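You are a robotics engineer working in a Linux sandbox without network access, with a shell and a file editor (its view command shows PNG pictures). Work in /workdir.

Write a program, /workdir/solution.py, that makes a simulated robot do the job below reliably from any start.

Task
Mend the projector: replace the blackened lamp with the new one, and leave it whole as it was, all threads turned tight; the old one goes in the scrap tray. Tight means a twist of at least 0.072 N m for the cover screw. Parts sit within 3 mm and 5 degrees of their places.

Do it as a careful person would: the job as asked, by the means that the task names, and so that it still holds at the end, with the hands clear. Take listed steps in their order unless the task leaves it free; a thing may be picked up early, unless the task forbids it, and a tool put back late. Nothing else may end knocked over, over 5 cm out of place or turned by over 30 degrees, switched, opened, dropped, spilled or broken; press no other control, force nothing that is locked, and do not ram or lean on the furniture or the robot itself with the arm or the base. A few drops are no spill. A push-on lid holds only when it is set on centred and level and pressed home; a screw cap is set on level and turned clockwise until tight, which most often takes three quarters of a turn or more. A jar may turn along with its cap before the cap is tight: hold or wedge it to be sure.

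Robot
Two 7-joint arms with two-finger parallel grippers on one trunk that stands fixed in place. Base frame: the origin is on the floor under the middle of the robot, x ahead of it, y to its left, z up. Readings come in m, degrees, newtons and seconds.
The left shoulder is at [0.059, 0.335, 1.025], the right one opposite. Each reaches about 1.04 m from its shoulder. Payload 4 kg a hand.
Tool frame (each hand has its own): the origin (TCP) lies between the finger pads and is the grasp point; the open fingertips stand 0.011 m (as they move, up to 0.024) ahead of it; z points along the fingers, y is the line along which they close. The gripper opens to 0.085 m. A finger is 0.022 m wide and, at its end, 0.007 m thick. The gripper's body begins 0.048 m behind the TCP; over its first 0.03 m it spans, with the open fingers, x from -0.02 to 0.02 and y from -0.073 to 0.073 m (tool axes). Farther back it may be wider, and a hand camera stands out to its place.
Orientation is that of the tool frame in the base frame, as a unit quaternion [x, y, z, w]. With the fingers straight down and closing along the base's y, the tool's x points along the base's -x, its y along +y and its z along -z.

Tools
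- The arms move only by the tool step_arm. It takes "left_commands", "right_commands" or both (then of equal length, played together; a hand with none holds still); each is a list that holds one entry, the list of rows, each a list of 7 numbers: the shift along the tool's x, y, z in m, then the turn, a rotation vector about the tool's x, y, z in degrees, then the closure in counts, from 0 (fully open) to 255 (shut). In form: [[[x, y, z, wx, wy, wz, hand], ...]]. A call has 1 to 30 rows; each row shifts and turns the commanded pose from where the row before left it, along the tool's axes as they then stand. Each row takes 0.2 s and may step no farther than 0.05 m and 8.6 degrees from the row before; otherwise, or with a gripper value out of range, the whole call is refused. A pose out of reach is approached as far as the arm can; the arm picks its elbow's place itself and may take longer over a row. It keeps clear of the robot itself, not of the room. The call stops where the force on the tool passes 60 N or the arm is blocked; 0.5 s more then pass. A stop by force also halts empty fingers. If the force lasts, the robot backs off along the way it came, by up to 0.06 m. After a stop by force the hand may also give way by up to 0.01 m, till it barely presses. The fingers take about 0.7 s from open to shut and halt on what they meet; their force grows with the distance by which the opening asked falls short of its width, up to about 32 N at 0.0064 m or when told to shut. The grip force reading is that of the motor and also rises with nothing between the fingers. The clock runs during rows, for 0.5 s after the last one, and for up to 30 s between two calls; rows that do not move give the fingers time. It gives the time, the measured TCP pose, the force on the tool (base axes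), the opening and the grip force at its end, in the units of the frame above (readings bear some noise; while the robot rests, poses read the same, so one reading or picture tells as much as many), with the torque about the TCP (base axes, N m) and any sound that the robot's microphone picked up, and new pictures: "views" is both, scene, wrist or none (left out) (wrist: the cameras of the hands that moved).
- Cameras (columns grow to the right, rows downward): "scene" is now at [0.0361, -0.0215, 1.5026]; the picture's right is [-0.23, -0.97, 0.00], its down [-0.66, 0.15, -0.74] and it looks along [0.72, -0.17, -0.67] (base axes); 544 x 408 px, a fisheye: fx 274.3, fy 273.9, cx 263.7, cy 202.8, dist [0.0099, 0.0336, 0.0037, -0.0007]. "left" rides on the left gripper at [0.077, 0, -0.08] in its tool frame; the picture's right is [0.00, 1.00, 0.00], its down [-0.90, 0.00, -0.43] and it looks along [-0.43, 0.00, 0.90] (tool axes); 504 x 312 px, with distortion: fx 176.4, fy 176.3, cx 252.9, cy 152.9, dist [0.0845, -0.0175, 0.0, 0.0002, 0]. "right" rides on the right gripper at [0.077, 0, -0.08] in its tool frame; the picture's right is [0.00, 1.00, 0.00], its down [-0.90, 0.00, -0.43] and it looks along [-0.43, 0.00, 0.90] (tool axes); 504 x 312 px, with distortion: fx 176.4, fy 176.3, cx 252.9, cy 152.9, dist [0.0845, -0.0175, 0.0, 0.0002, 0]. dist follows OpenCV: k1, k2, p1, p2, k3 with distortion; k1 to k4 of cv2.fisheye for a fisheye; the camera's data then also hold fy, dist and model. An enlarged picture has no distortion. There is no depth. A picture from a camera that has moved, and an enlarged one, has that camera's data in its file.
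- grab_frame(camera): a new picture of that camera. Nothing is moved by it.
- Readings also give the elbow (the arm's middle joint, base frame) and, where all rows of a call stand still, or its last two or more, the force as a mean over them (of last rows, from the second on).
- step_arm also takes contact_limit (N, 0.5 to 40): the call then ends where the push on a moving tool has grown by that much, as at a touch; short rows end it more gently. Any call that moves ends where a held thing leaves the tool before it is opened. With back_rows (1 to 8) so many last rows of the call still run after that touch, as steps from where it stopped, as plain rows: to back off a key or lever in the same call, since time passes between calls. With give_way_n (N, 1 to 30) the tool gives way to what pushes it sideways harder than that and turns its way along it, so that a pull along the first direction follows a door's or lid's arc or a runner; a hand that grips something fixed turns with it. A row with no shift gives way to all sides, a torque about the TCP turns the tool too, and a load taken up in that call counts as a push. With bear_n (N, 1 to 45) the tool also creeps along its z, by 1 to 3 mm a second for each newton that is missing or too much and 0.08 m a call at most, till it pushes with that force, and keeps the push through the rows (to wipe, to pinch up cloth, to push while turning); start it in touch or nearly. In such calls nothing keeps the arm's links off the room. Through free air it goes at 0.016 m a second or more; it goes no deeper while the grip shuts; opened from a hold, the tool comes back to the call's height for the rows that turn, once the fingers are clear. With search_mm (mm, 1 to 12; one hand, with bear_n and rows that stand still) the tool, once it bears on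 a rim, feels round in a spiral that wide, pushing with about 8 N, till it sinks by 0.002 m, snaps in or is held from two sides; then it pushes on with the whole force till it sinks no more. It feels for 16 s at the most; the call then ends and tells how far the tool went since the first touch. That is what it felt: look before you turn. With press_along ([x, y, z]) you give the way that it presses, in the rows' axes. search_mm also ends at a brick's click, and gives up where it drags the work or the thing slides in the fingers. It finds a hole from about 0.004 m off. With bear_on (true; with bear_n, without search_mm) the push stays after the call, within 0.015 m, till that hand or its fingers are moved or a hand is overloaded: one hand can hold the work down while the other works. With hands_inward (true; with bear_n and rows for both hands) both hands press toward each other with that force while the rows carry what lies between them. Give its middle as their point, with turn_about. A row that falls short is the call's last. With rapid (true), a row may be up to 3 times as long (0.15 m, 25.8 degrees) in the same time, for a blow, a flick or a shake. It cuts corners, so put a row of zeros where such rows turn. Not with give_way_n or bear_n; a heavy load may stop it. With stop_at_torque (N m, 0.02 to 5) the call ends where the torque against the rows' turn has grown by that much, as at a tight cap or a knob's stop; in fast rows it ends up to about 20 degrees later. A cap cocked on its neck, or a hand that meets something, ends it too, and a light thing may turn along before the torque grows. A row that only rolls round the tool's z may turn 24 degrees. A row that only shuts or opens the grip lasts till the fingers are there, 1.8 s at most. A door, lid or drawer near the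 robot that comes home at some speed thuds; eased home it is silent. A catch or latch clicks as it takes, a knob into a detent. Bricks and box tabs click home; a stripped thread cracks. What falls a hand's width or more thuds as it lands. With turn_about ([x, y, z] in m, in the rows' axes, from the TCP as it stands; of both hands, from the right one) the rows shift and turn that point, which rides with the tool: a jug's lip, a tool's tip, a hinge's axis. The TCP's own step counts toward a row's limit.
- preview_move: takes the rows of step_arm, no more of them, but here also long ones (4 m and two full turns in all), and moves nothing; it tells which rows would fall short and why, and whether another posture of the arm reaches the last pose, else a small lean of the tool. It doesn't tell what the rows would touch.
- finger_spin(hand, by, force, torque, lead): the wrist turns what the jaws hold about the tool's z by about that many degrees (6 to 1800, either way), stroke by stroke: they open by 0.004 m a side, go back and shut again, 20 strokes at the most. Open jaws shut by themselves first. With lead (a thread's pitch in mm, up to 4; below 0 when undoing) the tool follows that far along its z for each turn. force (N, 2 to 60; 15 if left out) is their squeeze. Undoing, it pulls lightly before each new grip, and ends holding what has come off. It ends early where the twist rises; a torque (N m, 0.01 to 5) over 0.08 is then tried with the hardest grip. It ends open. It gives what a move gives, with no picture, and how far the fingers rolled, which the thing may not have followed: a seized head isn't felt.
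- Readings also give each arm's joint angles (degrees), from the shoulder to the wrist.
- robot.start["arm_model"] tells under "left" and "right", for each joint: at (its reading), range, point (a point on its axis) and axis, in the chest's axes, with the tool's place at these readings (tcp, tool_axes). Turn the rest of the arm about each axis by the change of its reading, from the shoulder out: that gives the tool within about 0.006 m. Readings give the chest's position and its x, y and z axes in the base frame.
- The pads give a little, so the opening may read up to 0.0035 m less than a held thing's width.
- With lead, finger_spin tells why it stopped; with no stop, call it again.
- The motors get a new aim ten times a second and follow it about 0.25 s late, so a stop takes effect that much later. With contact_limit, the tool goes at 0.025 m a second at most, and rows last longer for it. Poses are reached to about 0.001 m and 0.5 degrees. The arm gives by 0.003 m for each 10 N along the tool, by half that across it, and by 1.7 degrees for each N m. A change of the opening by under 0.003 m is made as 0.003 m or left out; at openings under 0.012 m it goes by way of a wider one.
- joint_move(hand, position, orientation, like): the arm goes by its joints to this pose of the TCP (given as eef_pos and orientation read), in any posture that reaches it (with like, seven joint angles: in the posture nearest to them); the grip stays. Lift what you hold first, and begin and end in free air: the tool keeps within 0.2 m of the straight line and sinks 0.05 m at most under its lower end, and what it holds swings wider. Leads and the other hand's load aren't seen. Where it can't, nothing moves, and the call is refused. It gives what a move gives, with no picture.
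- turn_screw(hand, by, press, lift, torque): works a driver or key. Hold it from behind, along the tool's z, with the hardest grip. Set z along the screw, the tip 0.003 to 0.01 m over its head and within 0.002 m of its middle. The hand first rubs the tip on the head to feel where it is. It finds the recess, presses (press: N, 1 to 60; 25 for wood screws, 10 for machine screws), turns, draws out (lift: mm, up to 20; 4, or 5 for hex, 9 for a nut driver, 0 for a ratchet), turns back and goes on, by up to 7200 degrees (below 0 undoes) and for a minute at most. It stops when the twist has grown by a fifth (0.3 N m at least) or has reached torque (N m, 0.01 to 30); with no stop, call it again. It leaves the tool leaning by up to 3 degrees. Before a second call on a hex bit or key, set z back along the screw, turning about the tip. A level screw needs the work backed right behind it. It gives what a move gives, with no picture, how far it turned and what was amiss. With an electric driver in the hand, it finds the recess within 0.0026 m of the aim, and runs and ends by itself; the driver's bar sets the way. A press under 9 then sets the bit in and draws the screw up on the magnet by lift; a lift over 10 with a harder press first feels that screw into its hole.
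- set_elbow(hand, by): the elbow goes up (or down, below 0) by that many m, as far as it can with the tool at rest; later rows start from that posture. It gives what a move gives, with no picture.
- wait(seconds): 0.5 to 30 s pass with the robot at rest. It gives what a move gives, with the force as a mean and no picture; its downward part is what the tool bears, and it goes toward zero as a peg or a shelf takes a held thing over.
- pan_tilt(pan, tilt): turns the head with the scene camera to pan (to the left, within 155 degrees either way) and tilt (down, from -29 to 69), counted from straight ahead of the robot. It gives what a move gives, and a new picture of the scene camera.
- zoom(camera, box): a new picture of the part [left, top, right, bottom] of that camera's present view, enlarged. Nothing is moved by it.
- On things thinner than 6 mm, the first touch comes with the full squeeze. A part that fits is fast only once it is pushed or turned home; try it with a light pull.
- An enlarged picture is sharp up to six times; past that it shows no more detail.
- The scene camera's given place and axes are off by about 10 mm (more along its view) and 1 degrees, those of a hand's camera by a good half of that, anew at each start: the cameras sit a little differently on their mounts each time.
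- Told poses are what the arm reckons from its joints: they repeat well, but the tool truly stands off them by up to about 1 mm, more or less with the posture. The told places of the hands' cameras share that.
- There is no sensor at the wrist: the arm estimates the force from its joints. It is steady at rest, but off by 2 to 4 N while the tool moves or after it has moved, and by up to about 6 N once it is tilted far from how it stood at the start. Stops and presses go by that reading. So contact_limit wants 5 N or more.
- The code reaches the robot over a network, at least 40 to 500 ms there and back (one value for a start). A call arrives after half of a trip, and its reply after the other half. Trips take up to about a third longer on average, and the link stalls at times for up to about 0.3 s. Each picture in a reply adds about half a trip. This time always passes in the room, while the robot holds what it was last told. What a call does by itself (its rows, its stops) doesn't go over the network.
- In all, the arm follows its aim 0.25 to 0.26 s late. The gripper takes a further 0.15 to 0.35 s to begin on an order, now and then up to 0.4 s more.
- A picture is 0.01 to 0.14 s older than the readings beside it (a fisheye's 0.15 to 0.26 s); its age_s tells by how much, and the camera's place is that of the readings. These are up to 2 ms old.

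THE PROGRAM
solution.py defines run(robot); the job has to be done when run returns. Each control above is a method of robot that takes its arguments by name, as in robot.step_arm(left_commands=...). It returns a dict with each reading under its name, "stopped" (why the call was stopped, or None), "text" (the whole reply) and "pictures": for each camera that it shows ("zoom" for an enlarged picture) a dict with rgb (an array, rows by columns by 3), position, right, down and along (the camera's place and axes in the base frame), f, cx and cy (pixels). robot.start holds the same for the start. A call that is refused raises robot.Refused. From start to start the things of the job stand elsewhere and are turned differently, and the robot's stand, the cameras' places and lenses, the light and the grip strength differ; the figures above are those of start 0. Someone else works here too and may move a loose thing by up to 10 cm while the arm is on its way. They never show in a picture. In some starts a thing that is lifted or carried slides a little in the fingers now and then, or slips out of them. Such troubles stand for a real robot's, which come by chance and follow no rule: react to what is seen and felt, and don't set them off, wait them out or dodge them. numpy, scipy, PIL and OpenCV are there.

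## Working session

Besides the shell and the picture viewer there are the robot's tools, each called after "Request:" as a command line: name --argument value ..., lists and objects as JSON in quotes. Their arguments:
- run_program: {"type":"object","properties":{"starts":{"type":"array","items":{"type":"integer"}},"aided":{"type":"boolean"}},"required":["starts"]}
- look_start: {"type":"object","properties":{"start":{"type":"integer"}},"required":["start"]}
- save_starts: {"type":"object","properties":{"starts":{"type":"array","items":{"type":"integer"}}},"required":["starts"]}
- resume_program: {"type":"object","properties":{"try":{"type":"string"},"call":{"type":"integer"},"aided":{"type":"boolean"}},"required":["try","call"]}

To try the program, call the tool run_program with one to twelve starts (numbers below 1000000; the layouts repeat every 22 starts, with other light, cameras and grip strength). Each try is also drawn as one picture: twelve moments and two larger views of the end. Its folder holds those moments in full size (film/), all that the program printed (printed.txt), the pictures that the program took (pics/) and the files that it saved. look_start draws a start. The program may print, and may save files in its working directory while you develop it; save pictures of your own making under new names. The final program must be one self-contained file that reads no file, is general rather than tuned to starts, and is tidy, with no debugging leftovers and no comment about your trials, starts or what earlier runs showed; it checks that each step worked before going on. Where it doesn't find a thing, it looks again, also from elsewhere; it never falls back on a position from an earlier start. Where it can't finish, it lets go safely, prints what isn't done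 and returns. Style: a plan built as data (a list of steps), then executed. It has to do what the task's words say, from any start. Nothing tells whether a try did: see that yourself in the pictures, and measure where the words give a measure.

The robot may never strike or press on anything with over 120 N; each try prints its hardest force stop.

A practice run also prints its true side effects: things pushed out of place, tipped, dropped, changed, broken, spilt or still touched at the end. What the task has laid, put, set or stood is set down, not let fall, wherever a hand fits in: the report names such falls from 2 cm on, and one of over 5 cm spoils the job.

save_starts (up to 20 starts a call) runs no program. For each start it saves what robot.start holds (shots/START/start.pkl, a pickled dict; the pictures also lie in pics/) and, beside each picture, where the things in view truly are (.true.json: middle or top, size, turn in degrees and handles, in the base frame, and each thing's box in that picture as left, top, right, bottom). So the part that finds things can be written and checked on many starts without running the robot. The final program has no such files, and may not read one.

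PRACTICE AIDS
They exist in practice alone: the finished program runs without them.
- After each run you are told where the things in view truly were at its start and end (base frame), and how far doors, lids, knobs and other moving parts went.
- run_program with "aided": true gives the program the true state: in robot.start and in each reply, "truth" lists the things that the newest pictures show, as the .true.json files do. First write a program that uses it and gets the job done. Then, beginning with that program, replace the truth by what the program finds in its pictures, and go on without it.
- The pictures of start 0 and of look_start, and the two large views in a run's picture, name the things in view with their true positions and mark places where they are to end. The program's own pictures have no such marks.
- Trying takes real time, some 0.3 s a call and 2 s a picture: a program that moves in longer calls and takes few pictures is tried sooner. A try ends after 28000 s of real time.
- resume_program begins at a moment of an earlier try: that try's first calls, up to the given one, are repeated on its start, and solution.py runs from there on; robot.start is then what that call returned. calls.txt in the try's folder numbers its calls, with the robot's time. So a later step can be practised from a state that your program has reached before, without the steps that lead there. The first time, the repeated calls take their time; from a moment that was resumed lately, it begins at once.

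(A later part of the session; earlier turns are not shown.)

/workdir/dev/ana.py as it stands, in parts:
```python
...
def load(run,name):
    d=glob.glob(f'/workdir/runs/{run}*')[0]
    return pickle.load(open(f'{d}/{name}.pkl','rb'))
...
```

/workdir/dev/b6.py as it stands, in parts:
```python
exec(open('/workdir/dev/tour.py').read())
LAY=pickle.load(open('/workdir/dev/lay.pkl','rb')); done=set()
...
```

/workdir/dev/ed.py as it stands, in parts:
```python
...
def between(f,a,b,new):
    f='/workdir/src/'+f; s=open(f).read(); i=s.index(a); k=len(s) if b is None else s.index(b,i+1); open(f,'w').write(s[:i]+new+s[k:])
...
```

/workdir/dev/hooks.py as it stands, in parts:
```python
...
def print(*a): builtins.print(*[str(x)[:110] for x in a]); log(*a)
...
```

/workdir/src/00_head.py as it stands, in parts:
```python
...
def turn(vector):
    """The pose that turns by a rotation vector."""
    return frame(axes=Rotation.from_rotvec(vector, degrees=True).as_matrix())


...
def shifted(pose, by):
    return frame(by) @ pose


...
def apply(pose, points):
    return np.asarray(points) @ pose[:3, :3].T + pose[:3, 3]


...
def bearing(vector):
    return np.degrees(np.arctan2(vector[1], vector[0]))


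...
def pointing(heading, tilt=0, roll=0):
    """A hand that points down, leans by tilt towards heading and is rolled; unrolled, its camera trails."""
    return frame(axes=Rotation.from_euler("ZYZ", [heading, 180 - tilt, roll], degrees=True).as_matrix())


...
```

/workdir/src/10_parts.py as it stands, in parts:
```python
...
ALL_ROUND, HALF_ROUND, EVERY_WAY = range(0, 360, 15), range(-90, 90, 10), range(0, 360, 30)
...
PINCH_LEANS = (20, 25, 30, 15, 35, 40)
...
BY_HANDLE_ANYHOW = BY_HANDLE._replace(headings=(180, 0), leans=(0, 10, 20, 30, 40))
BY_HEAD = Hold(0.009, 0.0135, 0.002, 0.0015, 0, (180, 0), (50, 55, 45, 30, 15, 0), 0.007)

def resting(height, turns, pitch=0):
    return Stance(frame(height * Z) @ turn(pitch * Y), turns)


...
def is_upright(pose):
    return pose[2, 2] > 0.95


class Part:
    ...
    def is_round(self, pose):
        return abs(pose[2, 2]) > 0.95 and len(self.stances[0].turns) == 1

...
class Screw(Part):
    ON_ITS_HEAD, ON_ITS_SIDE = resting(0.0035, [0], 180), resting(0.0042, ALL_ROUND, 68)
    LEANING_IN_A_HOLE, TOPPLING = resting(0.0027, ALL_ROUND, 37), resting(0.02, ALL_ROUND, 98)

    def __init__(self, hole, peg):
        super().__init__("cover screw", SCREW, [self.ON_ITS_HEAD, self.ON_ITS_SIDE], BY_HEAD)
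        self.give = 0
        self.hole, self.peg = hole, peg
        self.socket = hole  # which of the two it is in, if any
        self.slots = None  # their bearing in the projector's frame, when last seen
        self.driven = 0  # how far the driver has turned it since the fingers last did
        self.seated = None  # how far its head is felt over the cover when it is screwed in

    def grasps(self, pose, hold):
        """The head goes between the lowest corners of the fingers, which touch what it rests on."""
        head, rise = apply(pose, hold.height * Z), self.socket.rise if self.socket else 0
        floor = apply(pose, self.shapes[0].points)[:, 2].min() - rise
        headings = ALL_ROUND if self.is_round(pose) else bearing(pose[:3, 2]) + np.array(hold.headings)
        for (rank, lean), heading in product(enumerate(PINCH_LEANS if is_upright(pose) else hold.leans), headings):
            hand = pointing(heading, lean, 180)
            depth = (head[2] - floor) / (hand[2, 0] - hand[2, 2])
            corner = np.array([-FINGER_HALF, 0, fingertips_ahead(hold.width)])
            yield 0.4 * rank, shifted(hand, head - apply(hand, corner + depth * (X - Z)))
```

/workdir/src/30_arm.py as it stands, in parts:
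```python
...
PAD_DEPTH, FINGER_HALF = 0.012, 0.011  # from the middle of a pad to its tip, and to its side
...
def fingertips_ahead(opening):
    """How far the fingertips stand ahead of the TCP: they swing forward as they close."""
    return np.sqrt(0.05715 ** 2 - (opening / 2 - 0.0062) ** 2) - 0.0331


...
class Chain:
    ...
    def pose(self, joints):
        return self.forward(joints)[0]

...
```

```bash
cd /workdir; cat > /tmp/e3.py <<'E'
import sys; sys.path.insert(0,'/workdir/dev'); from ed import *
between(P,'''        """The head goes between the lowest''',None,'''        """The head goes between the lowest corners of the fingers, which touch what it rests on."""
        head, rise = apply(pose, hold.height * Z), self.socket.rise if self.socket else 0
        floor = apply(pose, self.shapes[0].points)[:, 2].min() - rise
        if self.is_round(pose):
            headings, rolls = ALL_ROUND, [0]
        else:
            headings, rolls = bearing(pose[:3, 2]) + np.array(hold.headings), (0, 6, -6, 12, -12)
        leans = PINCH_LEANS if is_upright(pose) else hold.leans
        for (rank, lean), heading, roll in product(enumerate(leans), headings, rolls):
            hand = turn(roll * pose[:3, 2]) @ pointing(heading, lean, 180)
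            height = head[2] - floor - 0.012 * abs(hand[2, 1])
            inward = min(height / max(2 * hand[2, 0], 0.01), 0.0025)
            depth = (inward * hand[2, 0] - height) / hand[2, 2]
            pinched = apply(hand, [inward - FINGER_HALF, 0, fingertips_ahead(hold.width) - depth])
            yield 0.4 * rank + 0.1 * abs(roll), shifted(hand, head - pinched)
''')
sub(P,'(180, 0), (50, 55, 45, 30, 15, 0), 0.007)','(180, 0), (0, 15, 30, 45), 0.007)')
sub(P,'resting(0.02, ALL_ROUND, 98)','resting(0.012, ALL_ROUND, 115)')
E
python3 /tmp/e3.py; cat dev/b6.py; python3 -c "
import pickle;d=pickle.load(open('/workdir/dev/lay.pkl','rb'));print(type(d));print(d[1])" | cut -c1-1500
```

```text
exec(open('/workdir/dev/tour.py').read())
LAY=pickle.load(open('/workdir/dev/lay.pkl','rb')); done=set()
for d in sorted(glob.glob('/workdir/runs/04[79]_*')):
    n=int(d.split('start')[1])
    if n in done: continue
    done.add(n)
    job=load_snap(sorted(glob.glob(d+'/snap_0[2-5]*'))[-1]); b=LAY[n%22]['projector board']
    job.pegs.pose=frame([*b['centre'][:2],.76])@turn(b['yaw']*Z)@frame([.0722,.085,0]); out=[]; t=time.time()
    for screw in job.screws:
        opts=[]
        for arm,(rank,lean) in product(job.arms,enumerate(BY_HEAD.leans)):
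            grip=inverse(pinch(BY_HEAD.height*Z,-screw.hole.rise,0,lean))
            a,b=job.over_socket(arm,screw.hole,grip),job.over_socket(arm,screw.peg,grip)
            opts.append((round(a.cost+b.cost+.4*rank,1),arm.name,lean,round(a.cost,1),round(b.cost,1),round(arm.posture(a.pose).twist),round(arm.posture(b.pose).twist),round(arm.strain(job.short_of_socket(b)),1)))
        out.append(min(opts))
    print(n,'%.1fs'%(time.time()-t),str(out).replace('np.float64',''))
<class 'dict'>
{'projector': {'name': 'projector', 'centre': [0.535, 0.442, 0.81], 'size': [0.239, 0.12, 0.14], 'yaw': -62.0, 'tilt': 0, 'foot_top_z': [0.74, 0.88], 'box': [160, 100, 291, 191]}, 'lamp': {'name': 'lamp', 'centre': [0.819, 0.433, 0.776], 'size': [0.025, 0.025, 0.057], 'yaw': -78.0, 'tilt': 0, 'foot_top_z': [0.748, 0.805], 'box': [224, 231, 236, 253]}, 'lamp cover': {'name': 'lamp cover', 'centre': [0.562, 0.389, 0.843], 'size': [0.1, 0.054, 0.082], 'yaw': -62.0, 'tilt': 0, 'foot_top_z': [0.802, 0.883], 'box': [151, 144, 227, 206]}, 'cover screw': {'name': 'cover screw', 'centre': [0.532, 0.414, 0.882], 'size': [0.009, 0.009, 0.01], 'yaw': -62.0, 'tilt': 0, 'foot_top_z': [0.877, 0.887], 'box': [197, 169, 204, 175]}, 'scrap tray': {'name': 'scrap tray', 'centre': [0.437, 0.664, 0.752], 'size': [0.14, 0.1, 0.025], 'yaw': -56.0, 'tilt': 0, 'foot_top_z': [0.74, 0.765], 'box': [295, 45, 391, 135]}, 'stubby screwdriver': {'name': 'stubby screwdriver', 'centre': [0.755, 0.325, 0.764], 'size': [0.095, 0.036, 0.033], 'yaw': -50.0, 'tilt': 0, 'foot_top_z': [0.748, 0.781], 'handles': [[0.738, 0.345, 0.764]], 'box': [185, 207, 205, 225]}, 'projector board': {'name': 'projector board', 'centre': [0.79, 0.276, 0.75], 'size': [0.27, 0.26, 0.02], 'yaw': -50.0, 'tilt': 0, 'foot_top_z': [0.74, 0.76]}, 'projector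 leaflet': {'name': 'projector leaflet', 'centre': [0.817, 0.742, 0.873], 'size': [0.42, 0.193, 0.265], 'yaw': -64.0, 'tilt': 0, 'foot_top_z': [0.74, 1.005]}}
```

```bash
cd /workdir; ls; ls dev; wc -l src/*; cat src/00_head.py src/10_parts.py
```

```text
__pycache__
big.py
build.sh
dev
last.sh
lay.py
lay2.py
lg.sh
mk.sh
mont.py
pics
resume.sh
runs
shots
smoke.sh
solution.py
src
src_old
src_old2
src_old3
src_old_044
src_old_048
src_old_050
src_old_054
start0
ana.py
b1.py
b2.py
b3.py
b4.py
b5.py
b6.py
b7.py
b8.py
b9.py
ba.py
base.py
c1.py
c2.py
c3.py
c4.py
c5.py
cal0.npy
cal028.pkl
e1.py
e10.py
e11.py
e12.py
e13.py
e14.py
e15.py
e16.py
e17.py
e18.py
e19.py
e2.py
e20.py
e21.py
e3.py
e4.py
e5.py
e6.py
e7.py
e8.py
e9.py
ed.py
fing.npz
fing.py
g1.py
g2.py
h1.py
h2.py
h3.py
hd.py
hd2.py
hd3.py
hooks.py
kin.py
lay.pkl
mod.py
off.py
s1.py
slips.py
t1.py
t2.py
t3.py
t4.py
t5.py
td.py
tour.py
w1.py
w2.py
x1.py
x10.py
x11.py
x12.py
x2.py
x3.py
x4.py
x5.py
x6.py
x7.py
x8.py
x9.py
y1.py
y2.py
y3.py
z1.py
z2.py
z3.py
z4.py
z5.py
z6.py
z8.py
  115 src/00_head.py
  246 src/10_parts.py
  225 src/20_vision.py
  368 src/30_arm.py
  448 src/40_bench.py
  499 src/50_job.py
   61 src/60_plan.py
 1962 total
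"""Replace the projector's blackened lamp with the new one.

The head camera finds the parts and the hand cameras measure them, both by matching known outlines.  The stubby
screwdriver breaks the cover screws loose and gives them their last, tight turn; the fingers spin them out and in.
While the cover is off, the screws stand in the two hollow pegs on the board.

Lengths are in metres and angles in degrees.  A pose is a 4 x 4 matrix, in the base frame unless said otherwise.
"""
from collections import namedtuple
from functools import lru_cache
from itertools import product, takewhile

import cv2
import numpy as np
from scipy.linalg import block_diag
from scipy.ndimage import map_coordinates
from scipy.spatial import ConvexHull
from scipy.spatial.transform import Rotation


class Trouble(Exception):
    """A step did not work."""


# ---------------------------------------------------------------------------------------------------- geometry

X, Y, Z = np.eye(3)
MM = 0.001


def frame(position=(0, 0, 0), axes=np.eye(3)):
    pose = np.eye(4)
    pose[:3, :3], pose[:3, 3] = axes, position
    return pose


def turn(vector):
    """The pose that turns by a rotation vector."""
    return frame(axes=Rotation.from_rotvec(vector, degrees=True).as_matrix())


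def turn_of(pose):
    return Rotation.from_matrix(pose[:3, :3]).as_rotvec(degrees=True)


def turned_about(pose, point, vector):
    return frame(point) @ turn(vector) @ frame(-np.asarray(point)) @ pose


def shifted(pose, by):
    return frame(by) @ pose


def at_least(pose, height):
    return shifted(pose, max(height - pose[2, 3], 0) * Z)


def inverse(pose):
    return np.linalg.inv(pose)


def apply(pose, points):
    return np.asarray(points) @ pose[:3, :3].T + pose[:3, 3]


def unit(vector):
    return vector / (np.linalg.norm(vector, axis=-1, keepdims=True) + 1e-12)


def distance(a, b):
    return float(np.linalg.norm(np.subtract(a, b)))


def level_distance(a, b):
    return np.linalg.norm(np.subtract(a, b)[..., :2], axis=-1)


def angle_between(a, b):
    return np.degrees(np.arccos(np.clip(np.sum(unit(a) * unit(b), axis=-1), -1, 1)))


def swing_between(a, b):
    """The least rotation vector that takes direction a to direction b."""
    return unit(np.cross(a, b)) * angle_between(a, b)


def bearing(vector):
    return np.degrees(np.arctan2(vector[1], vector[0]))


def wrapped(angle, period=360):
    return (angle + period / 2) % period - period / 2


def pointing(heading, tilt=0, roll=0):
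    """A hand that points down, leans by tilt towards heading and is rolled; unrolled, its camera trails."""
    return frame(axes=Rotation.from_euler("ZYZ", [heading, 180 - tilt, roll], degrees=True).as_matrix())


def gap_between(a, b):
    """How far apart two boxes are at least; each is given by its eight corners."""
    sides_a, sides_b = unit(a[[1, 2, 4]] - a[0]), unit(b[[1, 2, 4]] - b[0])
    axes = np.vstack([sides_a, sides_b, unit(np.cross(sides_a[:, None], sides_b).reshape(9, 3))])
    a, b = a @ axes.T, b @ axes.T
    return np.maximum(a.min(axis=0) - b.max(axis=0), b.min(axis=0) - a.max(axis=0)).max()


def freedom(shifts, turns, axes=np.eye(3)):
    """How far a pose may be off: in millimetres along each axis, and in degrees about it."""
    return block_diag(axes * shifts * MM, axes * np.radians(turns))


def is_near(pose, other, within, degrees):
    error = inverse(pose) @ other
    return np.linalg.norm(error[:3, 3]) < within and np.linalg.norm(turn_of(error)) < degrees


# ---------------------------------------------------------------------------------------------------- the parts

# A tint is a mix of red, green and blue that is higher on a shape than round it.
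DARK, LIGHT = (-.33, -.33, -.33), (.33, .33, .33)
RED, AMBER, BLUE, STEEL = (.8, -1, 0), (.4, 0, -.9), (-1, -.4, 1.2), (1.3, 0, -1)
ANY, HIDES = None, ()  # any edge will do; the shape only hides others


class Shape:
    """A convex body or patch, or a single edge with the tint on its right.  Its points are given in millimetres."""

    def __init__(self, points, tint):
        self.points, self.tint = MM * np.array(points, float), tint
        self.box = np.array(list(product(*zip(self.points.min(axis=0), self.points.max(axis=0)))))
        self.solid = np.linalg.matrix_rank(self.points - self.points[0], 1e-6) == 3
        if self.solid:
            self.faces = np.unique(ConvexHull(self.points).equations.round(7), axis=0) + [0, 0, 0, 0.1 * MM]

    def hides(self, eye, points):
        if not self.solid:
            return np.zeros(len(points), bool)
        start, end = self.faces @ np.append(eye, 1), points @ self.faces[:, :3].T + self.faces[:, 3]
        crossing = start / (start - end + 1e-15)
        enters = np.where(start > 0, np.where(end < 0, crossing, 1), 0).max(axis=1)
        return enters < np.where((start <= 0) & (end > 0), crossing, 1).min(axis=1)


def in_sight(eye, points, in_the_way):
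    """Which of the points can be seen past the (shapes, pose) pairs."""
    seen = np.ones(len(points), bool)
    for shapes, pose in in_the_way:
        back = inverse(pose)
        local_eye, local_points = apply(back, eye), apply(back, points)
        for shape in shapes:
            seen &= ~shape.hides(local_eye, local_points)
    return seen


def lathe(profile, tint, at=(0, 0), squareness=2):
    """A body round the z axis, from (height, radius) pairs."""
    angles = np.linspace(0, 2 * np.pi, 32, endpoint=False)
    ring = np.stack([np.cos(angles), np.sin(angles)], axis=1)
    ring = ring / np.linalg.norm(ring, squareness, axis=1, keepdims=True)
    return Shape([(*(at + radius * way), height) for height, radius in profile for way in ring], tint)


def block(xs, ys, zs, tint=HIDES):
    return Shape(list(product(xs, ys, zs)), tint)


def finger_edges(*edges):
    return [Shape(ends, DARK) for a, b in edges for ends in ([a, b], np.multiply([b, a], [1, -1, 1]))]


def middle_of(shapes):
    corners = np.vstack([shape.box for shape in shapes])
    return (corners.min(axis=0) + corners.max(axis=0)) / 2


def radius_of(shapes):
    return np.linalg.norm(np.vstack([shape.points for shape in shapes]) - middle_of(shapes), axis=1).max()


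# The open fingers as their own camera sees them, in the tool frame.
FINGER_RIMS = finger_edges(
    [(9.56, -49.3, 9.38), (9.56, -43.7, 9.38)], [(6, -42.5, 11), (-5, -42.5, 11)],
    [(-10.91, -42.5, 3), (-10.91, -42.5, -24)], [(-10.91, -43.5, -26.25), (-10.91, -46, -26.25)],
    [(7, -55.77, -22), (7, -55.77, -11)], [(7, -68.44, -33.77), (7, -62.34, -31.56)])
FINGER_SEAMS = finger_edges(
    [(10.91, -43.95, -23), (10.91, -43.95, 4)], [(10.91, -48.9, -26.36), (10.91, -45.1, -26.36)],
    [(10.91, -49.05, -8), (10.91, -49.05, -24)])

# The projector and all that sits in it share one frame: on the deck, under the middle of the lamp; the lens is to -x.
DECK_HEIGHT, COVER_TOP, HEAD_HEIGHT, THREAD_LENGTH = 0.0672, 0.0763, 0.0035, 0.0028
POSTS = [(36.5, 15), (-36.5, -15)]
GATE = block((-73, -66), (-52, 52), (-5, 73))
PROJECTOR = [
    block((-136, 58), (-58, 58), (-57, -5), BLUE), block((-132, -73), (-30, 30), (-5, 59), BLUE), GATE,
    block((-179, -132), (-19, 19), (15, 53), DARK), lathe([(0, 15.1), (12.9, 15.1)], HIDES),
    *[lathe([(0, 4.5), (72, 4.5)], HIDES, at) for at in POSTS]]
DECK = [
    block((-45.4, 45.4), (-23, 23), [0], STEEL), lathe([(12.9, 15.1)], ANY), lathe([(12.9, 8.4)], DARK),
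    *[lathe([(72, 4.5)], ANY, at) for at in POSTS], *[shape for shape in PROJECTOR if shape.tint is HIDES]]
COVER = [
    block((-49.9, 49.9), (-27, 27), (-4.7, 76.3), ANY),
    *[block((x - 1.48, x + 1.48), (-16.9, 16.9), [76.3], DARK) for x in 7.755 * np.arange(-2.5, 3)],
    *[block((-33.6, 33.6), [y], (z - 1.6, z + 1.6), DARK) for y in (-27, 27) for z in 42.2 + 8 * np.arange(-2, 3)]]
SHIELD = [lathe([(0, 19.5), (17.5, 19.5)], DARK), lathe([(17.5, 19.5), (44.6, 19.5)], ANY),
          lathe([(44.6, 19.5), (65.7, 19.5), (66, 18.3)], DARK)]
LAMP_ENDS = [lathe([(0, 6.2), (0.6, 7.75), (16.1, 7.75)], AMBER),
             lathe([(48.9, 12.35), (52.7, 12.35), (55.5, 9.2), (57, 3)], ANY)]
BULB = [(16.1, 9.7), (19.1, 12.35), (48.9, 12.35)]
QUADRANTS = list(product((-1, 1), (-1, 1)))
TRAY = [Shape([(sx * x, sy * y, z) for x, y in ((70, 45), (65, 50)) for sx, sy in QUADRANTS for z in (0, 25)], RED)]
LEAFLET = [block((-150, 150), (-210, 210), (-5, 0), LIGHT)]

# The two hollow pegs for the screws, from between their tops, and the rest of the board that they stand on.
PEG_SPOTS = [(-22.6, 0), (22.6, 0)]
PEGS = [lathe([(-12, 8.15), (0, 8.15)], ANY, at) for at in PEG_SPOTS]
PEG_TOPS = [lathe([(0, 8.15)], ANY, at) for at in PEG_SPOTS]
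PEG_HOLES = [lathe([(0, 2.9)], DARK, at) for at in PEG_SPOTS]
BOARD_CORNER = [Shape([(63, 45, -12), end], ANY) for end in ((-45, 45, -12), (63, -30, -12))]
BOARD = [block((-207, 63), (-215, 45), [-12], ANY),
         *[lathe([(-12, 13.8), (0, 13.8)], ANY, (x, 0)) for x in (-159.5, -90)],
         *[lathe([(0, 8.9)], DARK, (x, 0)) for x in (-159.5, -90)]]

# The screwdriver, from its tip along z.
DRIVER = [
    lathe([(0, 1), (1.5, 2.2), (3.4, 2.9), (15.4, 2.9)], DARK), lathe([(15.4, 2.8), (42.5, 2.8)], HIDES),
    lathe([(42.5, 7), (43.8, 12.3), (45.5, 13.7), (54, 12.6)], RED, squareness=2.4),
    lathe([(54, 12.6), (63.3, 16.7), (77.9, 17.4), (88.9, 16.3)], DARK, squareness=2.4),
    lathe([(88.9, 16.3), (90, 14.6), (92.9, 8.8), (95.4, 1)], RED, squareness=2.4)]

# A cover screw, from under its head: the head's bevelled top, the whole screw and the four lands between its slots.
HEAD_TOP = [lathe([(3.5, 3.7)], ANY), lathe([(2.85, 4.5), (3.5, 3.7)], ANY)]
SCREW = [lathe([(0, 4.5), (2.85, 4.5), (3.5, 3.7)], ANY), lathe([(-7, 1.5), (-6.5, 2), (0, 2)], ANY), HEAD_TOP[0]]
LAND = [(.65, .65), (2.75, .65), (2.4, 1.5), (2, 2), (1.5, 2.4), (.65, 2.75)]
CROSS = [Shape([(sx * x, sy * y, 3.5) for x, y in LAND], ANY) for sx, sy in QUADRANTS]
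MOUTH = [lathe([(0, 2.85)], ANY)]  # of a hole for it

# How a thing can rest: its pose over the table, and the turns about the vertical that make it look different.
Stance = namedtuple("Stance", "pose turns")
ALL_ROUND, HALF_ROUND, EVERY_WAY = range(0, 360, 15), range(-90, 90, 10), range(0, 360, 30)

# How it is gripped: its width, the fingers' opening beforehand and the least gap that they need, the height on its
# axis where the pads go and the fingertips' least distance from what it rests on; for when it is not upright, the
# directions of the hand's camera from its axis and the hand's leans, best first; and the last stretch of the way
# down, on which the fingers are meant to touch.
Hold = namedtuple("Hold", "width opening least_gap height floor_gap headings leans touch", defaults=[0])
UPRIGHT_LEANS = (0, 5, -5, 10, -10, 15, -15, 20, -20, 25, -25)
PINCH_LEANS = (20, 25, 30, 15, 35, 40)
LYING_LEANS = (45, 40, 50, 35, 30, 25, 20, 10, 0)
BY_BULB = Hold(0.0247, 0.0407, 0.003, 0.036, 0.003, (180, 0), LYING_LEANS)
BY_BASE = Hold(0.0155, 0.0235, -0.008, 0.006, 0.003, (0,), (50, 45))
BY_SLEEVE = Hold(0.039, 0.055, 0.003, 0.056, 0.003, (180, 0), LYING_LEANS)
BY_SIDES = Hold(0.054, 0.07, 0.003, 0.054, 0.003, (), ())
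BY_HANDLE = Hold(0.035, 0.051, 0.003, 0.0735, 0.007, (180,), (25, 20, 30, 15, 10, 5))
BY_HANDLE_ANYHOW = BY_HANDLE._replace(headings=(180, 0), leans=(0, 10, 20, 30, 40))
BY_HEAD = Hold(0.009, 0.0135, 0.002, 0.0015, 0, (180, 0), (0, 15, 30, 45), 0.007)


def resting(height, turns, pitch=0):
    return Stance(frame(height * Z) @ turn(pitch * Y), turns)


def yaw_of(pose):
    return bearing(pose[:3, 1]) - 90


def is_upright(pose):
    return pose[2, 2] > 0.95


class Part:
    def __init__(self, name, shapes, stances, *holds):
        self.name, self.shapes, self.stances, self.holds = name, shapes, stances, holds
        self.middle, self.radius = middle_of(shapes), radius_of(shapes)
        self.pose = None  # while it is not known, or the part is in a hand
        self.origin = None  # where it was last picked up
        self.lost_at = None  # where the hand was when it last let go
        self.give = 4 if self.radius > 0.1 else 1.5  # millimetres that a match may raise or lower it

    @property
    def centre(self):
        return apply(self.pose, self.middle)

    def places(self, spots, stance, yaws):
        """Its poses when it rests in that stance with its middle over one of the spots."""
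        centred = shifted(stance.pose, -apply(stance.pose, self.middle) * [1, 1, 0])
        return [frame(spot) @ turn(yaw * Z) @ centred for spot in spots for yaw in yaws]

    def poses_at(self, spot):
        """The ways in which it can look when it rests on a spot of the table."""
        return [pose for stance in self.stances for pose in self.places([spot], stance, stance.turns)]

    def is_round(self, pose):
        return abs(pose[2, 2]) > 0.95 and len(self.stances[0].turns) == 1

    def slack(self, pose):
        """How far a match may shift and turn it while it rests."""
        return freedom((10, 10, self.give), (0, 0, 0 if self.is_round(pose) else 5))

    def boxes(self, pose):
        return [apply(pose, shape.box) for shape in self.shapes if shape.solid]

    def share_in_sight(self, pose, eye, in_the_way):
        return in_sight(eye, np.vstack(self.boxes(pose)), in_the_way).mean()

    def grasps(self, pose, hold):
        """The poses of a hand that holds the part where it rests, each with a cost."""
        if is_upright(pose):
            headings, leans = yaw_of(pose) + np.array(ALL_ROUND if self.is_round(pose) else (0, 180)), UPRIGHT_LEANS
        else:
            headings, leans = bearing(pose[:3, 2]) + np.array(hold.headings), hold.leans
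        floor = min(apply(pose, shape.points)[:, 2].min() for shape in self.shapes) + hold.floor_gap
        for (rank, lean), heading in product(enumerate(leans), headings):
            hand = pointing(heading, lean, 180)
            along = hand[:3, 2]
            tips = apply(pose, hold.height * Z) + PAD_DEPTH * along
            tips += along * max(floor + FINGER_HALF * abs(hand[2, 0]) - tips[2], 0) / along[2]
            yield 0.4 * rank, shifted(hand, tips - fingertips_ahead(hold.width) * along)


class Socket:
    """A hole in a thing; the head of a loose screw in it stands so much over its mouth."""

    def __init__(self, thing, mouth, rise):
        self.thing, self.rise, self.offset = thing, rise, frame(mouth)
        self.places = [frame(mouth + rise * Z) @ turn(yaw * Z) for yaw in ALL_ROUND]

    @property
    def mouth(self):
        return self.thing.pose @ self.offset


class Screw(Part):
    ON_ITS_HEAD, ON_ITS_SIDE = resting(0.0035, [0], 180), resting(0.0042, ALL_ROUND, 68)
    LEANING_IN_A_HOLE, TOPPLING = resting(0.0027, ALL_ROUND, 37), resting(0.012, ALL_ROUND, 115)

    def __init__(self, hole, peg):
        super().__init__("cover screw", SCREW, [self.ON_ITS_HEAD, self.ON_ITS_SIDE], BY_HEAD)
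        self.give = 0
        self.hole, self.peg = hole, peg
        self.socket = hole  # which of the two it is in, if any
        self.slots = None  # their bearing in the projector's frame, when last seen
        self.driven = 0  # how far the driver has turned it since the fingers last did
        self.seated = None  # how far its head is felt over the cover when it is screwed in

    def grasps(self, pose, hold):
        """The head goes between the lowest corners of the fingers, which touch what it rests on."""
        head, rise = apply(pose, hold.height * Z), self.socket.rise if self.socket else 0
        floor = apply(pose, self.shapes[0].points)[:, 2].min() - rise
        if self.is_round(pose):
            headings, rolls = ALL_ROUND, [0]
        else:
            headings, rolls = bearing(pose[:3, 2]) + np.array(hold.headings), (0, 6, -6, 12, -12)
        leans = PINCH_LEANS if is_upright(pose) else hold.leans
        for (rank, lean), heading, roll in product(enumerate(leans), headings, rolls):
            hand = turn(roll * pose[:3, 2]) @ pointing(heading, lean, 180)
            height = head[2] - floor - 0.012 * abs(hand[2, 1])
            inward = min(height / max(2 * hand[2, 0], 0.01), 0.0025)
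            depth = (inward * hand[2, 0] - height) / hand[2, 2]
            pinched = apply(hand, [inward - FINGER_HALF, 0, fingertips_ahead(hold.width) - depth])
            yield 0.4 * rank + 0.1 * abs(roll), shifted(hand, head - pinched)
```

```bash
cd /workdir; cat src/20_vision.py
```

```text
# ---------------------------------------------------------------------------------------------------- vision

Match = namedtuple("Match", "pose score")
FAINT_EDGE = 0.012  # a slope of brightness, per pixel, that grain alone can give
UNSEEN = -9999 - 9999j  # the pixel of a point that another thing hides


class View:
    """An undistorted picture, with the poses of its camera and of the hand or head that took it."""

    def __init__(self, picture, hand, mount):
        self.hand, self.camera = hand, hand @ mount
        self.eye, self.axes = self.camera[:3, 3], self.camera[:3, :3]
        self.f, self.centre = picture["f"], complex(picture["cx"], picture["cy"])
        self.rgb = picture["rgb"].astype(np.float32) / max(picture["rgb"].mean(), 1)
        self.slopes, self.in_the_way = {}, []
        self.heeded = np.ones(self.rgb.shape[:2], np.float32)

    def project(self, points):
        """Pixels as complex numbers: column + 1j * row."""
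        local = (np.asarray(points) - self.eye) @ self.axes
        return self.f * (local[..., 0] + 1j * local[..., 1]) / np.maximum(local[..., 2], MM) + self.centre

    def ray(self, pixel):
        offset = (pixel - self.centre) / self.f
        return unit(self.axes @ [offset.real, offset.imag, 1])

    def shows(self, pixels, margin=0):
        rows, columns = self.rgb.shape[:2]
        return ((pixels.real >= margin) & (pixels.real <= columns - 1 - margin)
                & (pixels.imag >= margin) & (pixels.imag <= rows - 1 - margin))

    def scale(self, point):
        """Pixels per metre at that point."""
        return self.f / max((point - self.eye) @ self.axes[:, 2], MM)

    def overlook(self, point, radius):
        """Take no notice of the edges within radius of the point."""
        pixel = self.project(point)
        if self.shows(pixel):
            cv2.circle(self.heeded, (round(pixel.real), round(pixel.imag)), round(radius * self.scale(point)), 0, -1)

    def slope(self, tint, blur):
        """The way and steepness in which a tint falls off; for tint None, any change, with its angle doubled."""
        if (tint, blur) not in self.slopes:
            image = cv2.GaussianBlur(self.rgb if tint is None else self.rgb @ np.float32(tint), (0, 0), blur)
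            fall = -(cv2.Sobel(image, -1, 1, 0) + 1j * cv2.Sobel(image, -1, 0, 1)) / 8
            if tint is None:
                square = (fall ** 2).mean(axis=2)
                fall = square / np.sqrt(np.abs(square) + 1e-12)
            self.slopes[tint, blur] = (fall * self.heeded).astype(np.complex64)
        return self.slopes[tint, blur]

    def edges(self, tint, blur):
        """The slope, with all clear edges made equally steep."""
        if (tint, -blur) not in self.slopes:
            fall = self.slope(tint, blur)
            self.slopes[tint, -blur] = fall / np.hypot(np.abs(fall), np.float32(FAINT_EDGE / blur))
        return self.slopes[tint, -blur]


def told_axes(picture):
    return Rotation.from_matrix(np.stack([picture["right"], picture["down"], picture["along"]], axis=1)).as_matrix()


def best(matches):
    return max(matches, key=lambda match: match.score, default=Match(None, -1))


def ranked(matches):
    return sorted(matches, key=lambda match: -match.score)


def pick_up_pixels(image, pixels):
    return map_coordinates(image, [pixels.imag, pixels.real], order=1)


def outline(view, shapes, pose, spacing):
    """For each tint: points along the outline of its shapes, with their pixels and outward normals."""
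    tints, points, normals = [], [], []
    for shape in shapes:
        if shape.tint is HIDES:
            continue
        corners = view.project(apply(pose, shape.points))
        hull = cv2.convexHull(np.float32([corners.real, corners.imag]).T.copy(), returnPoints=False)[:, 0]
        loop = np.array([0, 1]) if len(corners) == 2 else np.append(hull, hull[0])
        run = np.append(0, np.cumsum(np.abs(np.diff(corners[loop]))))
        area = abs(np.sum(corners[loop[:-1]].conj() * corners[loop[1:]]).imag) / 2
        if len(corners) > 2 and not shape.solid and area < 1.7 * run[-1]:
            continue  # a patch too thin to be made out
        count = int(np.clip(run[-1] / spacing, 3, 80))
        at = np.interp((np.arange(count) + 0.5) * run[-1] / count, run, np.arange(len(loop)))
        side = np.minimum(at.astype(int), len(loop) - 2)
        a, b, share = loop[side], loop[side + 1], (at - side)[:, None]
        tints += [shape.tint] * count
        points.append(apply(pose, shape.points[a] * (1 - share) + shape.points[b] * share))
        normals.append(-1j * np.exp(1j * np.angle(corners[b] - corners[a])))
    if not tints:
        return []
    points, normals = np.vstack(points), np.concatenate(normals)
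    facing = in_sight(view.eye, points, [(shapes, pose)])
    pixels = np.where(in_sight(view.eye, points, view.in_the_way), view.project(points), UNSEEN)
    groups = {tint: facing & [tint == other for other in tints] for tint in dict.fromkeys(tints)}
    return [(tint, points[group], pixels[group], normals[group]) for tint, group in groups.items() if group.any()]


def agreement(slope, normals, tint):
    return (slope * np.conj(normals if tint else normals ** 2)).real


def score(view, shapes, pose):
    """How well the picture's edges run along the outline: 0 by chance, 1 at best, and less if little of it shows."""
    votes, shown, total = 0, 0, 0
    for tint, _, pixels, normals in outline(view, shapes, pose, 3):
        seen = view.shows(pixels, 2)
        votes += agreement(pick_up_pixels(view.edges(tint, 1.2), pixels[seen]), normals[seen], tint).sum()
        shown, total = shown + seen.sum(), total + len(pixels)
    return float(votes / max(shown, 0.4 * total, 25))


def slide(view, shapes, pose, reach, blur, normal=Z):
    """The best match that is found by shifting the pose up to reach, in a plane with that normal."""
    middle = apply(pose, middle_of(shapes))
    span = int(reach * view.scale(middle)) + 2
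    rows, columns = view.rgb.shape[:2]
    votes, count = np.zeros((2 * span + 1, 2 * span + 1), np.float32), 0
    for tint, _, pixels, normals in outline(view, shapes, pose, 2.5 * blur):
        edges = view.edges(tint, blur)
        count += len(pixels)
        for pixel, weight in zip(np.round(pixels), np.conj(normals if tint else normals ** 2).astype(np.complex64)):
            top, left = int(pixel.imag) - span, int(pixel.real) - span
            r0, r1 = max(top, 0), min(top + 2 * span + 1, rows)
            c0, c1 = max(left, 0), min(left + 2 * span + 1, columns)
            if r0 < r1 and c0 < c1:
                votes[r0 - top:r1 - top, c0 - left:c1 - left] += (edges[r0:r1, c0:c1] * weight).real
    row, column = np.unravel_index(votes.argmax(), votes.shape)
    ray = view.ray(view.project(middle) + complex(column - span, row - span))
    moved = view.eye + ray * ((middle - view.eye) @ normal) / (ray @ normal)
    return Match(shifted(pose, moved - middle), float(votes.max()) / max(count, 15))


def fit(views, shapes, pose, slack, reaches=(6, 4, 3, 2, 1.5), pivot=None):
    """Draw the outline onto the nearest edges, looking for them less far in each round."""
    moved = np.zeros(6)
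    for reach in reaches:
        about = apply(pose, middle_of(shapes)) if pivot is None else pivot
        steps = np.arange(-reach - 0.5, reach + 0.6, 0.5)
        levers, gaps = [np.zeros((0, 6))], [np.zeros(0)]
        for view in views:
            for tint, points, pixels, normals in outline(view, shapes, pose, 4):
                line = pixels[:, None] + steps * normals[:, None]
                steep = agreement(pick_up_pixels(view.slope(tint, 1.2), line), normals[:, None], tint)
                peak = steep[:, 1:-1].argmax(axis=1) + 1
                before, best, after = (steep[np.arange(len(peak)), peak + k] for k in (-1, 0, 1))
                gap = steps[peak] + 0.25 * (before - after) / np.minimum(before - 2 * best + after, -1e-9)
                good = (best > FAINT_EDGE) & (best >= np.maximum(before, after)) & view.shows(pixels, reach + 2)
                offset = (pixels - view.centre) / view.f
                push = np.stack([normals.real, normals.imag, -(offset * np.conj(normals)).real], axis=1) @ view.axes.T
                push *= (view.f / np.maximum((points - view.eye) @ view.axes[:, 2], MM))[:, None]
                levers.append(np.hstack([push, np.cross(points - about, push)])[good] @ slack)
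                gaps.append(gap[good])
        levers, gaps, step = np.vstack(levers), np.concatenate(gaps), np.zeros(6)
        for _ in range(5):
            weights = 1 / (1 + (3 * (gaps - levers @ step) / reach) ** 2)
            step = np.linalg.solve((levers.T * weights) @ levers + np.eye(6), (levers.T * weights) @ gaps - moved)
        moved += step
        shift, spin = np.split(slack @ step, 2)
        pose = shifted(turned_about(pose, about, np.degrees(spin)), shift)
    return Match(pose, float(np.mean([score(view, shapes, pose) for view in views])))


def locate(view, shapes, guesses, reach, slack):
    """The best match within reach of one of the guesses, the likeliest first; slack gives a pose's freedom."""
    blur = float(np.clip(round(1.5 * MM * view.scale(guesses[0][:3, 3])), 1, 3))
    rough = ranked(slide(view, shapes, guess, reach, blur) for guess in guesses)
    return best(fit([view], shapes, pose, slack(pose)) for pose in [guesses[0]] + [match.pose for match in rough[:3]])


def spots_round(centre, radius, spacing):
    ticks = spacing * np.arange(-int(radius / spacing), int(radius / spacing) + 1)
    return centre + np.dstack([*np.meshgrid(ticks, ticks), np.zeros((len(ticks),) * 2)])


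def sightings(views, part, shapes, centre, radius):
    """Rough matches for a part that rests within radius of a spot, best first.  The last view is the widest."""
    size, found = radius_of(shapes), []
    spacing = max(0.5 * size, 0.07)
    for spot in spots_round(centre, radius + spacing / 2, spacing).reshape(-1, 3):
        poses = part.poses_at(spot)
        middle = apply(poses[0], part.middle)
        margins = [(size + spacing / 2) * view.scale(middle) for view in views[:-1]] + [0]
        view = next((v for v, margin in zip(views, margins) if v.shows(v.project(middle), margin)), None)
        if not view or distance(spot, centre) > radius + spacing / 2:
            continue
        if part.share_in_sight(poses[0], view.eye, view.in_the_way) > 0.3:
            blur = float(np.clip(round(0.06 * size * view.scale(middle)), 1, 3))
            hidden, view.in_the_way = view.in_the_way, []
            matches = ranked(slide(view, shapes, pose, 0.6 * spacing, blur) for pose in poses)
            found += [(match, view) for match in matches[:2]]
            view.in_the_way = hidden
    found.sort(key=lambda pair: -pair[0].score)
    fitted = [fit([view], shapes, match.pose, part.slack(match.pose), (8, 6, 4, 3, 2)) for match, view in found[:16]]
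    distinct = []
    for match in ranked(fitted):
        if all(distance(match.pose[:3, 3], other.pose[:3, 3]) > 0.03 for other in distinct):
            distinct.append(match)
    return distinct


def bare_room(view, spots, sample):
    """For a grid of spots: how many cells it is to the rim of the plain surface that most of the sample lies on."""
    pixels, image = view.project(spots), np.log(0.02 + cv2.GaussianBlur(view.rgb, (0, 0), 1))
    colours = np.dstack([pick_up_pixels(image[..., channel], pixels) for channel in range(3)])
    edges = pick_up_pixels(np.abs(view.slope(None, 1)), pixels)

    def alike(some, colour, tolerance=0.12):
        return (np.ptp(some - colour, axis=-1) < tolerance) & (abs(some[..., 1] - colour[1]) < 0.35)

    sample = sample & alike(colours, max(colours[sample][::10], key=lambda one: alike(colours[sample], one).sum()))
    usual = np.median(colours[sample], axis=0)
    grain = np.percentile(np.ptp(colours[sample] - usual, axis=-1), 30)
    bare = view.shows(pixels, 3) & alike(colours, usual, 0.015 + 4.3 * grain)
    bare &= edges < 0.02 + 3 * np.median(edges[sample])
    patches = cv2.connectedComponents(cv2.erode(np.uint8(bare), np.ones((3, 3))), connectivity=4)[1]
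    return 1 + cv2.distanceTransform(np.uint8((patches > 0) & np.isin(patches, patches[sample])), cv2.DIST_L2, 5)
```

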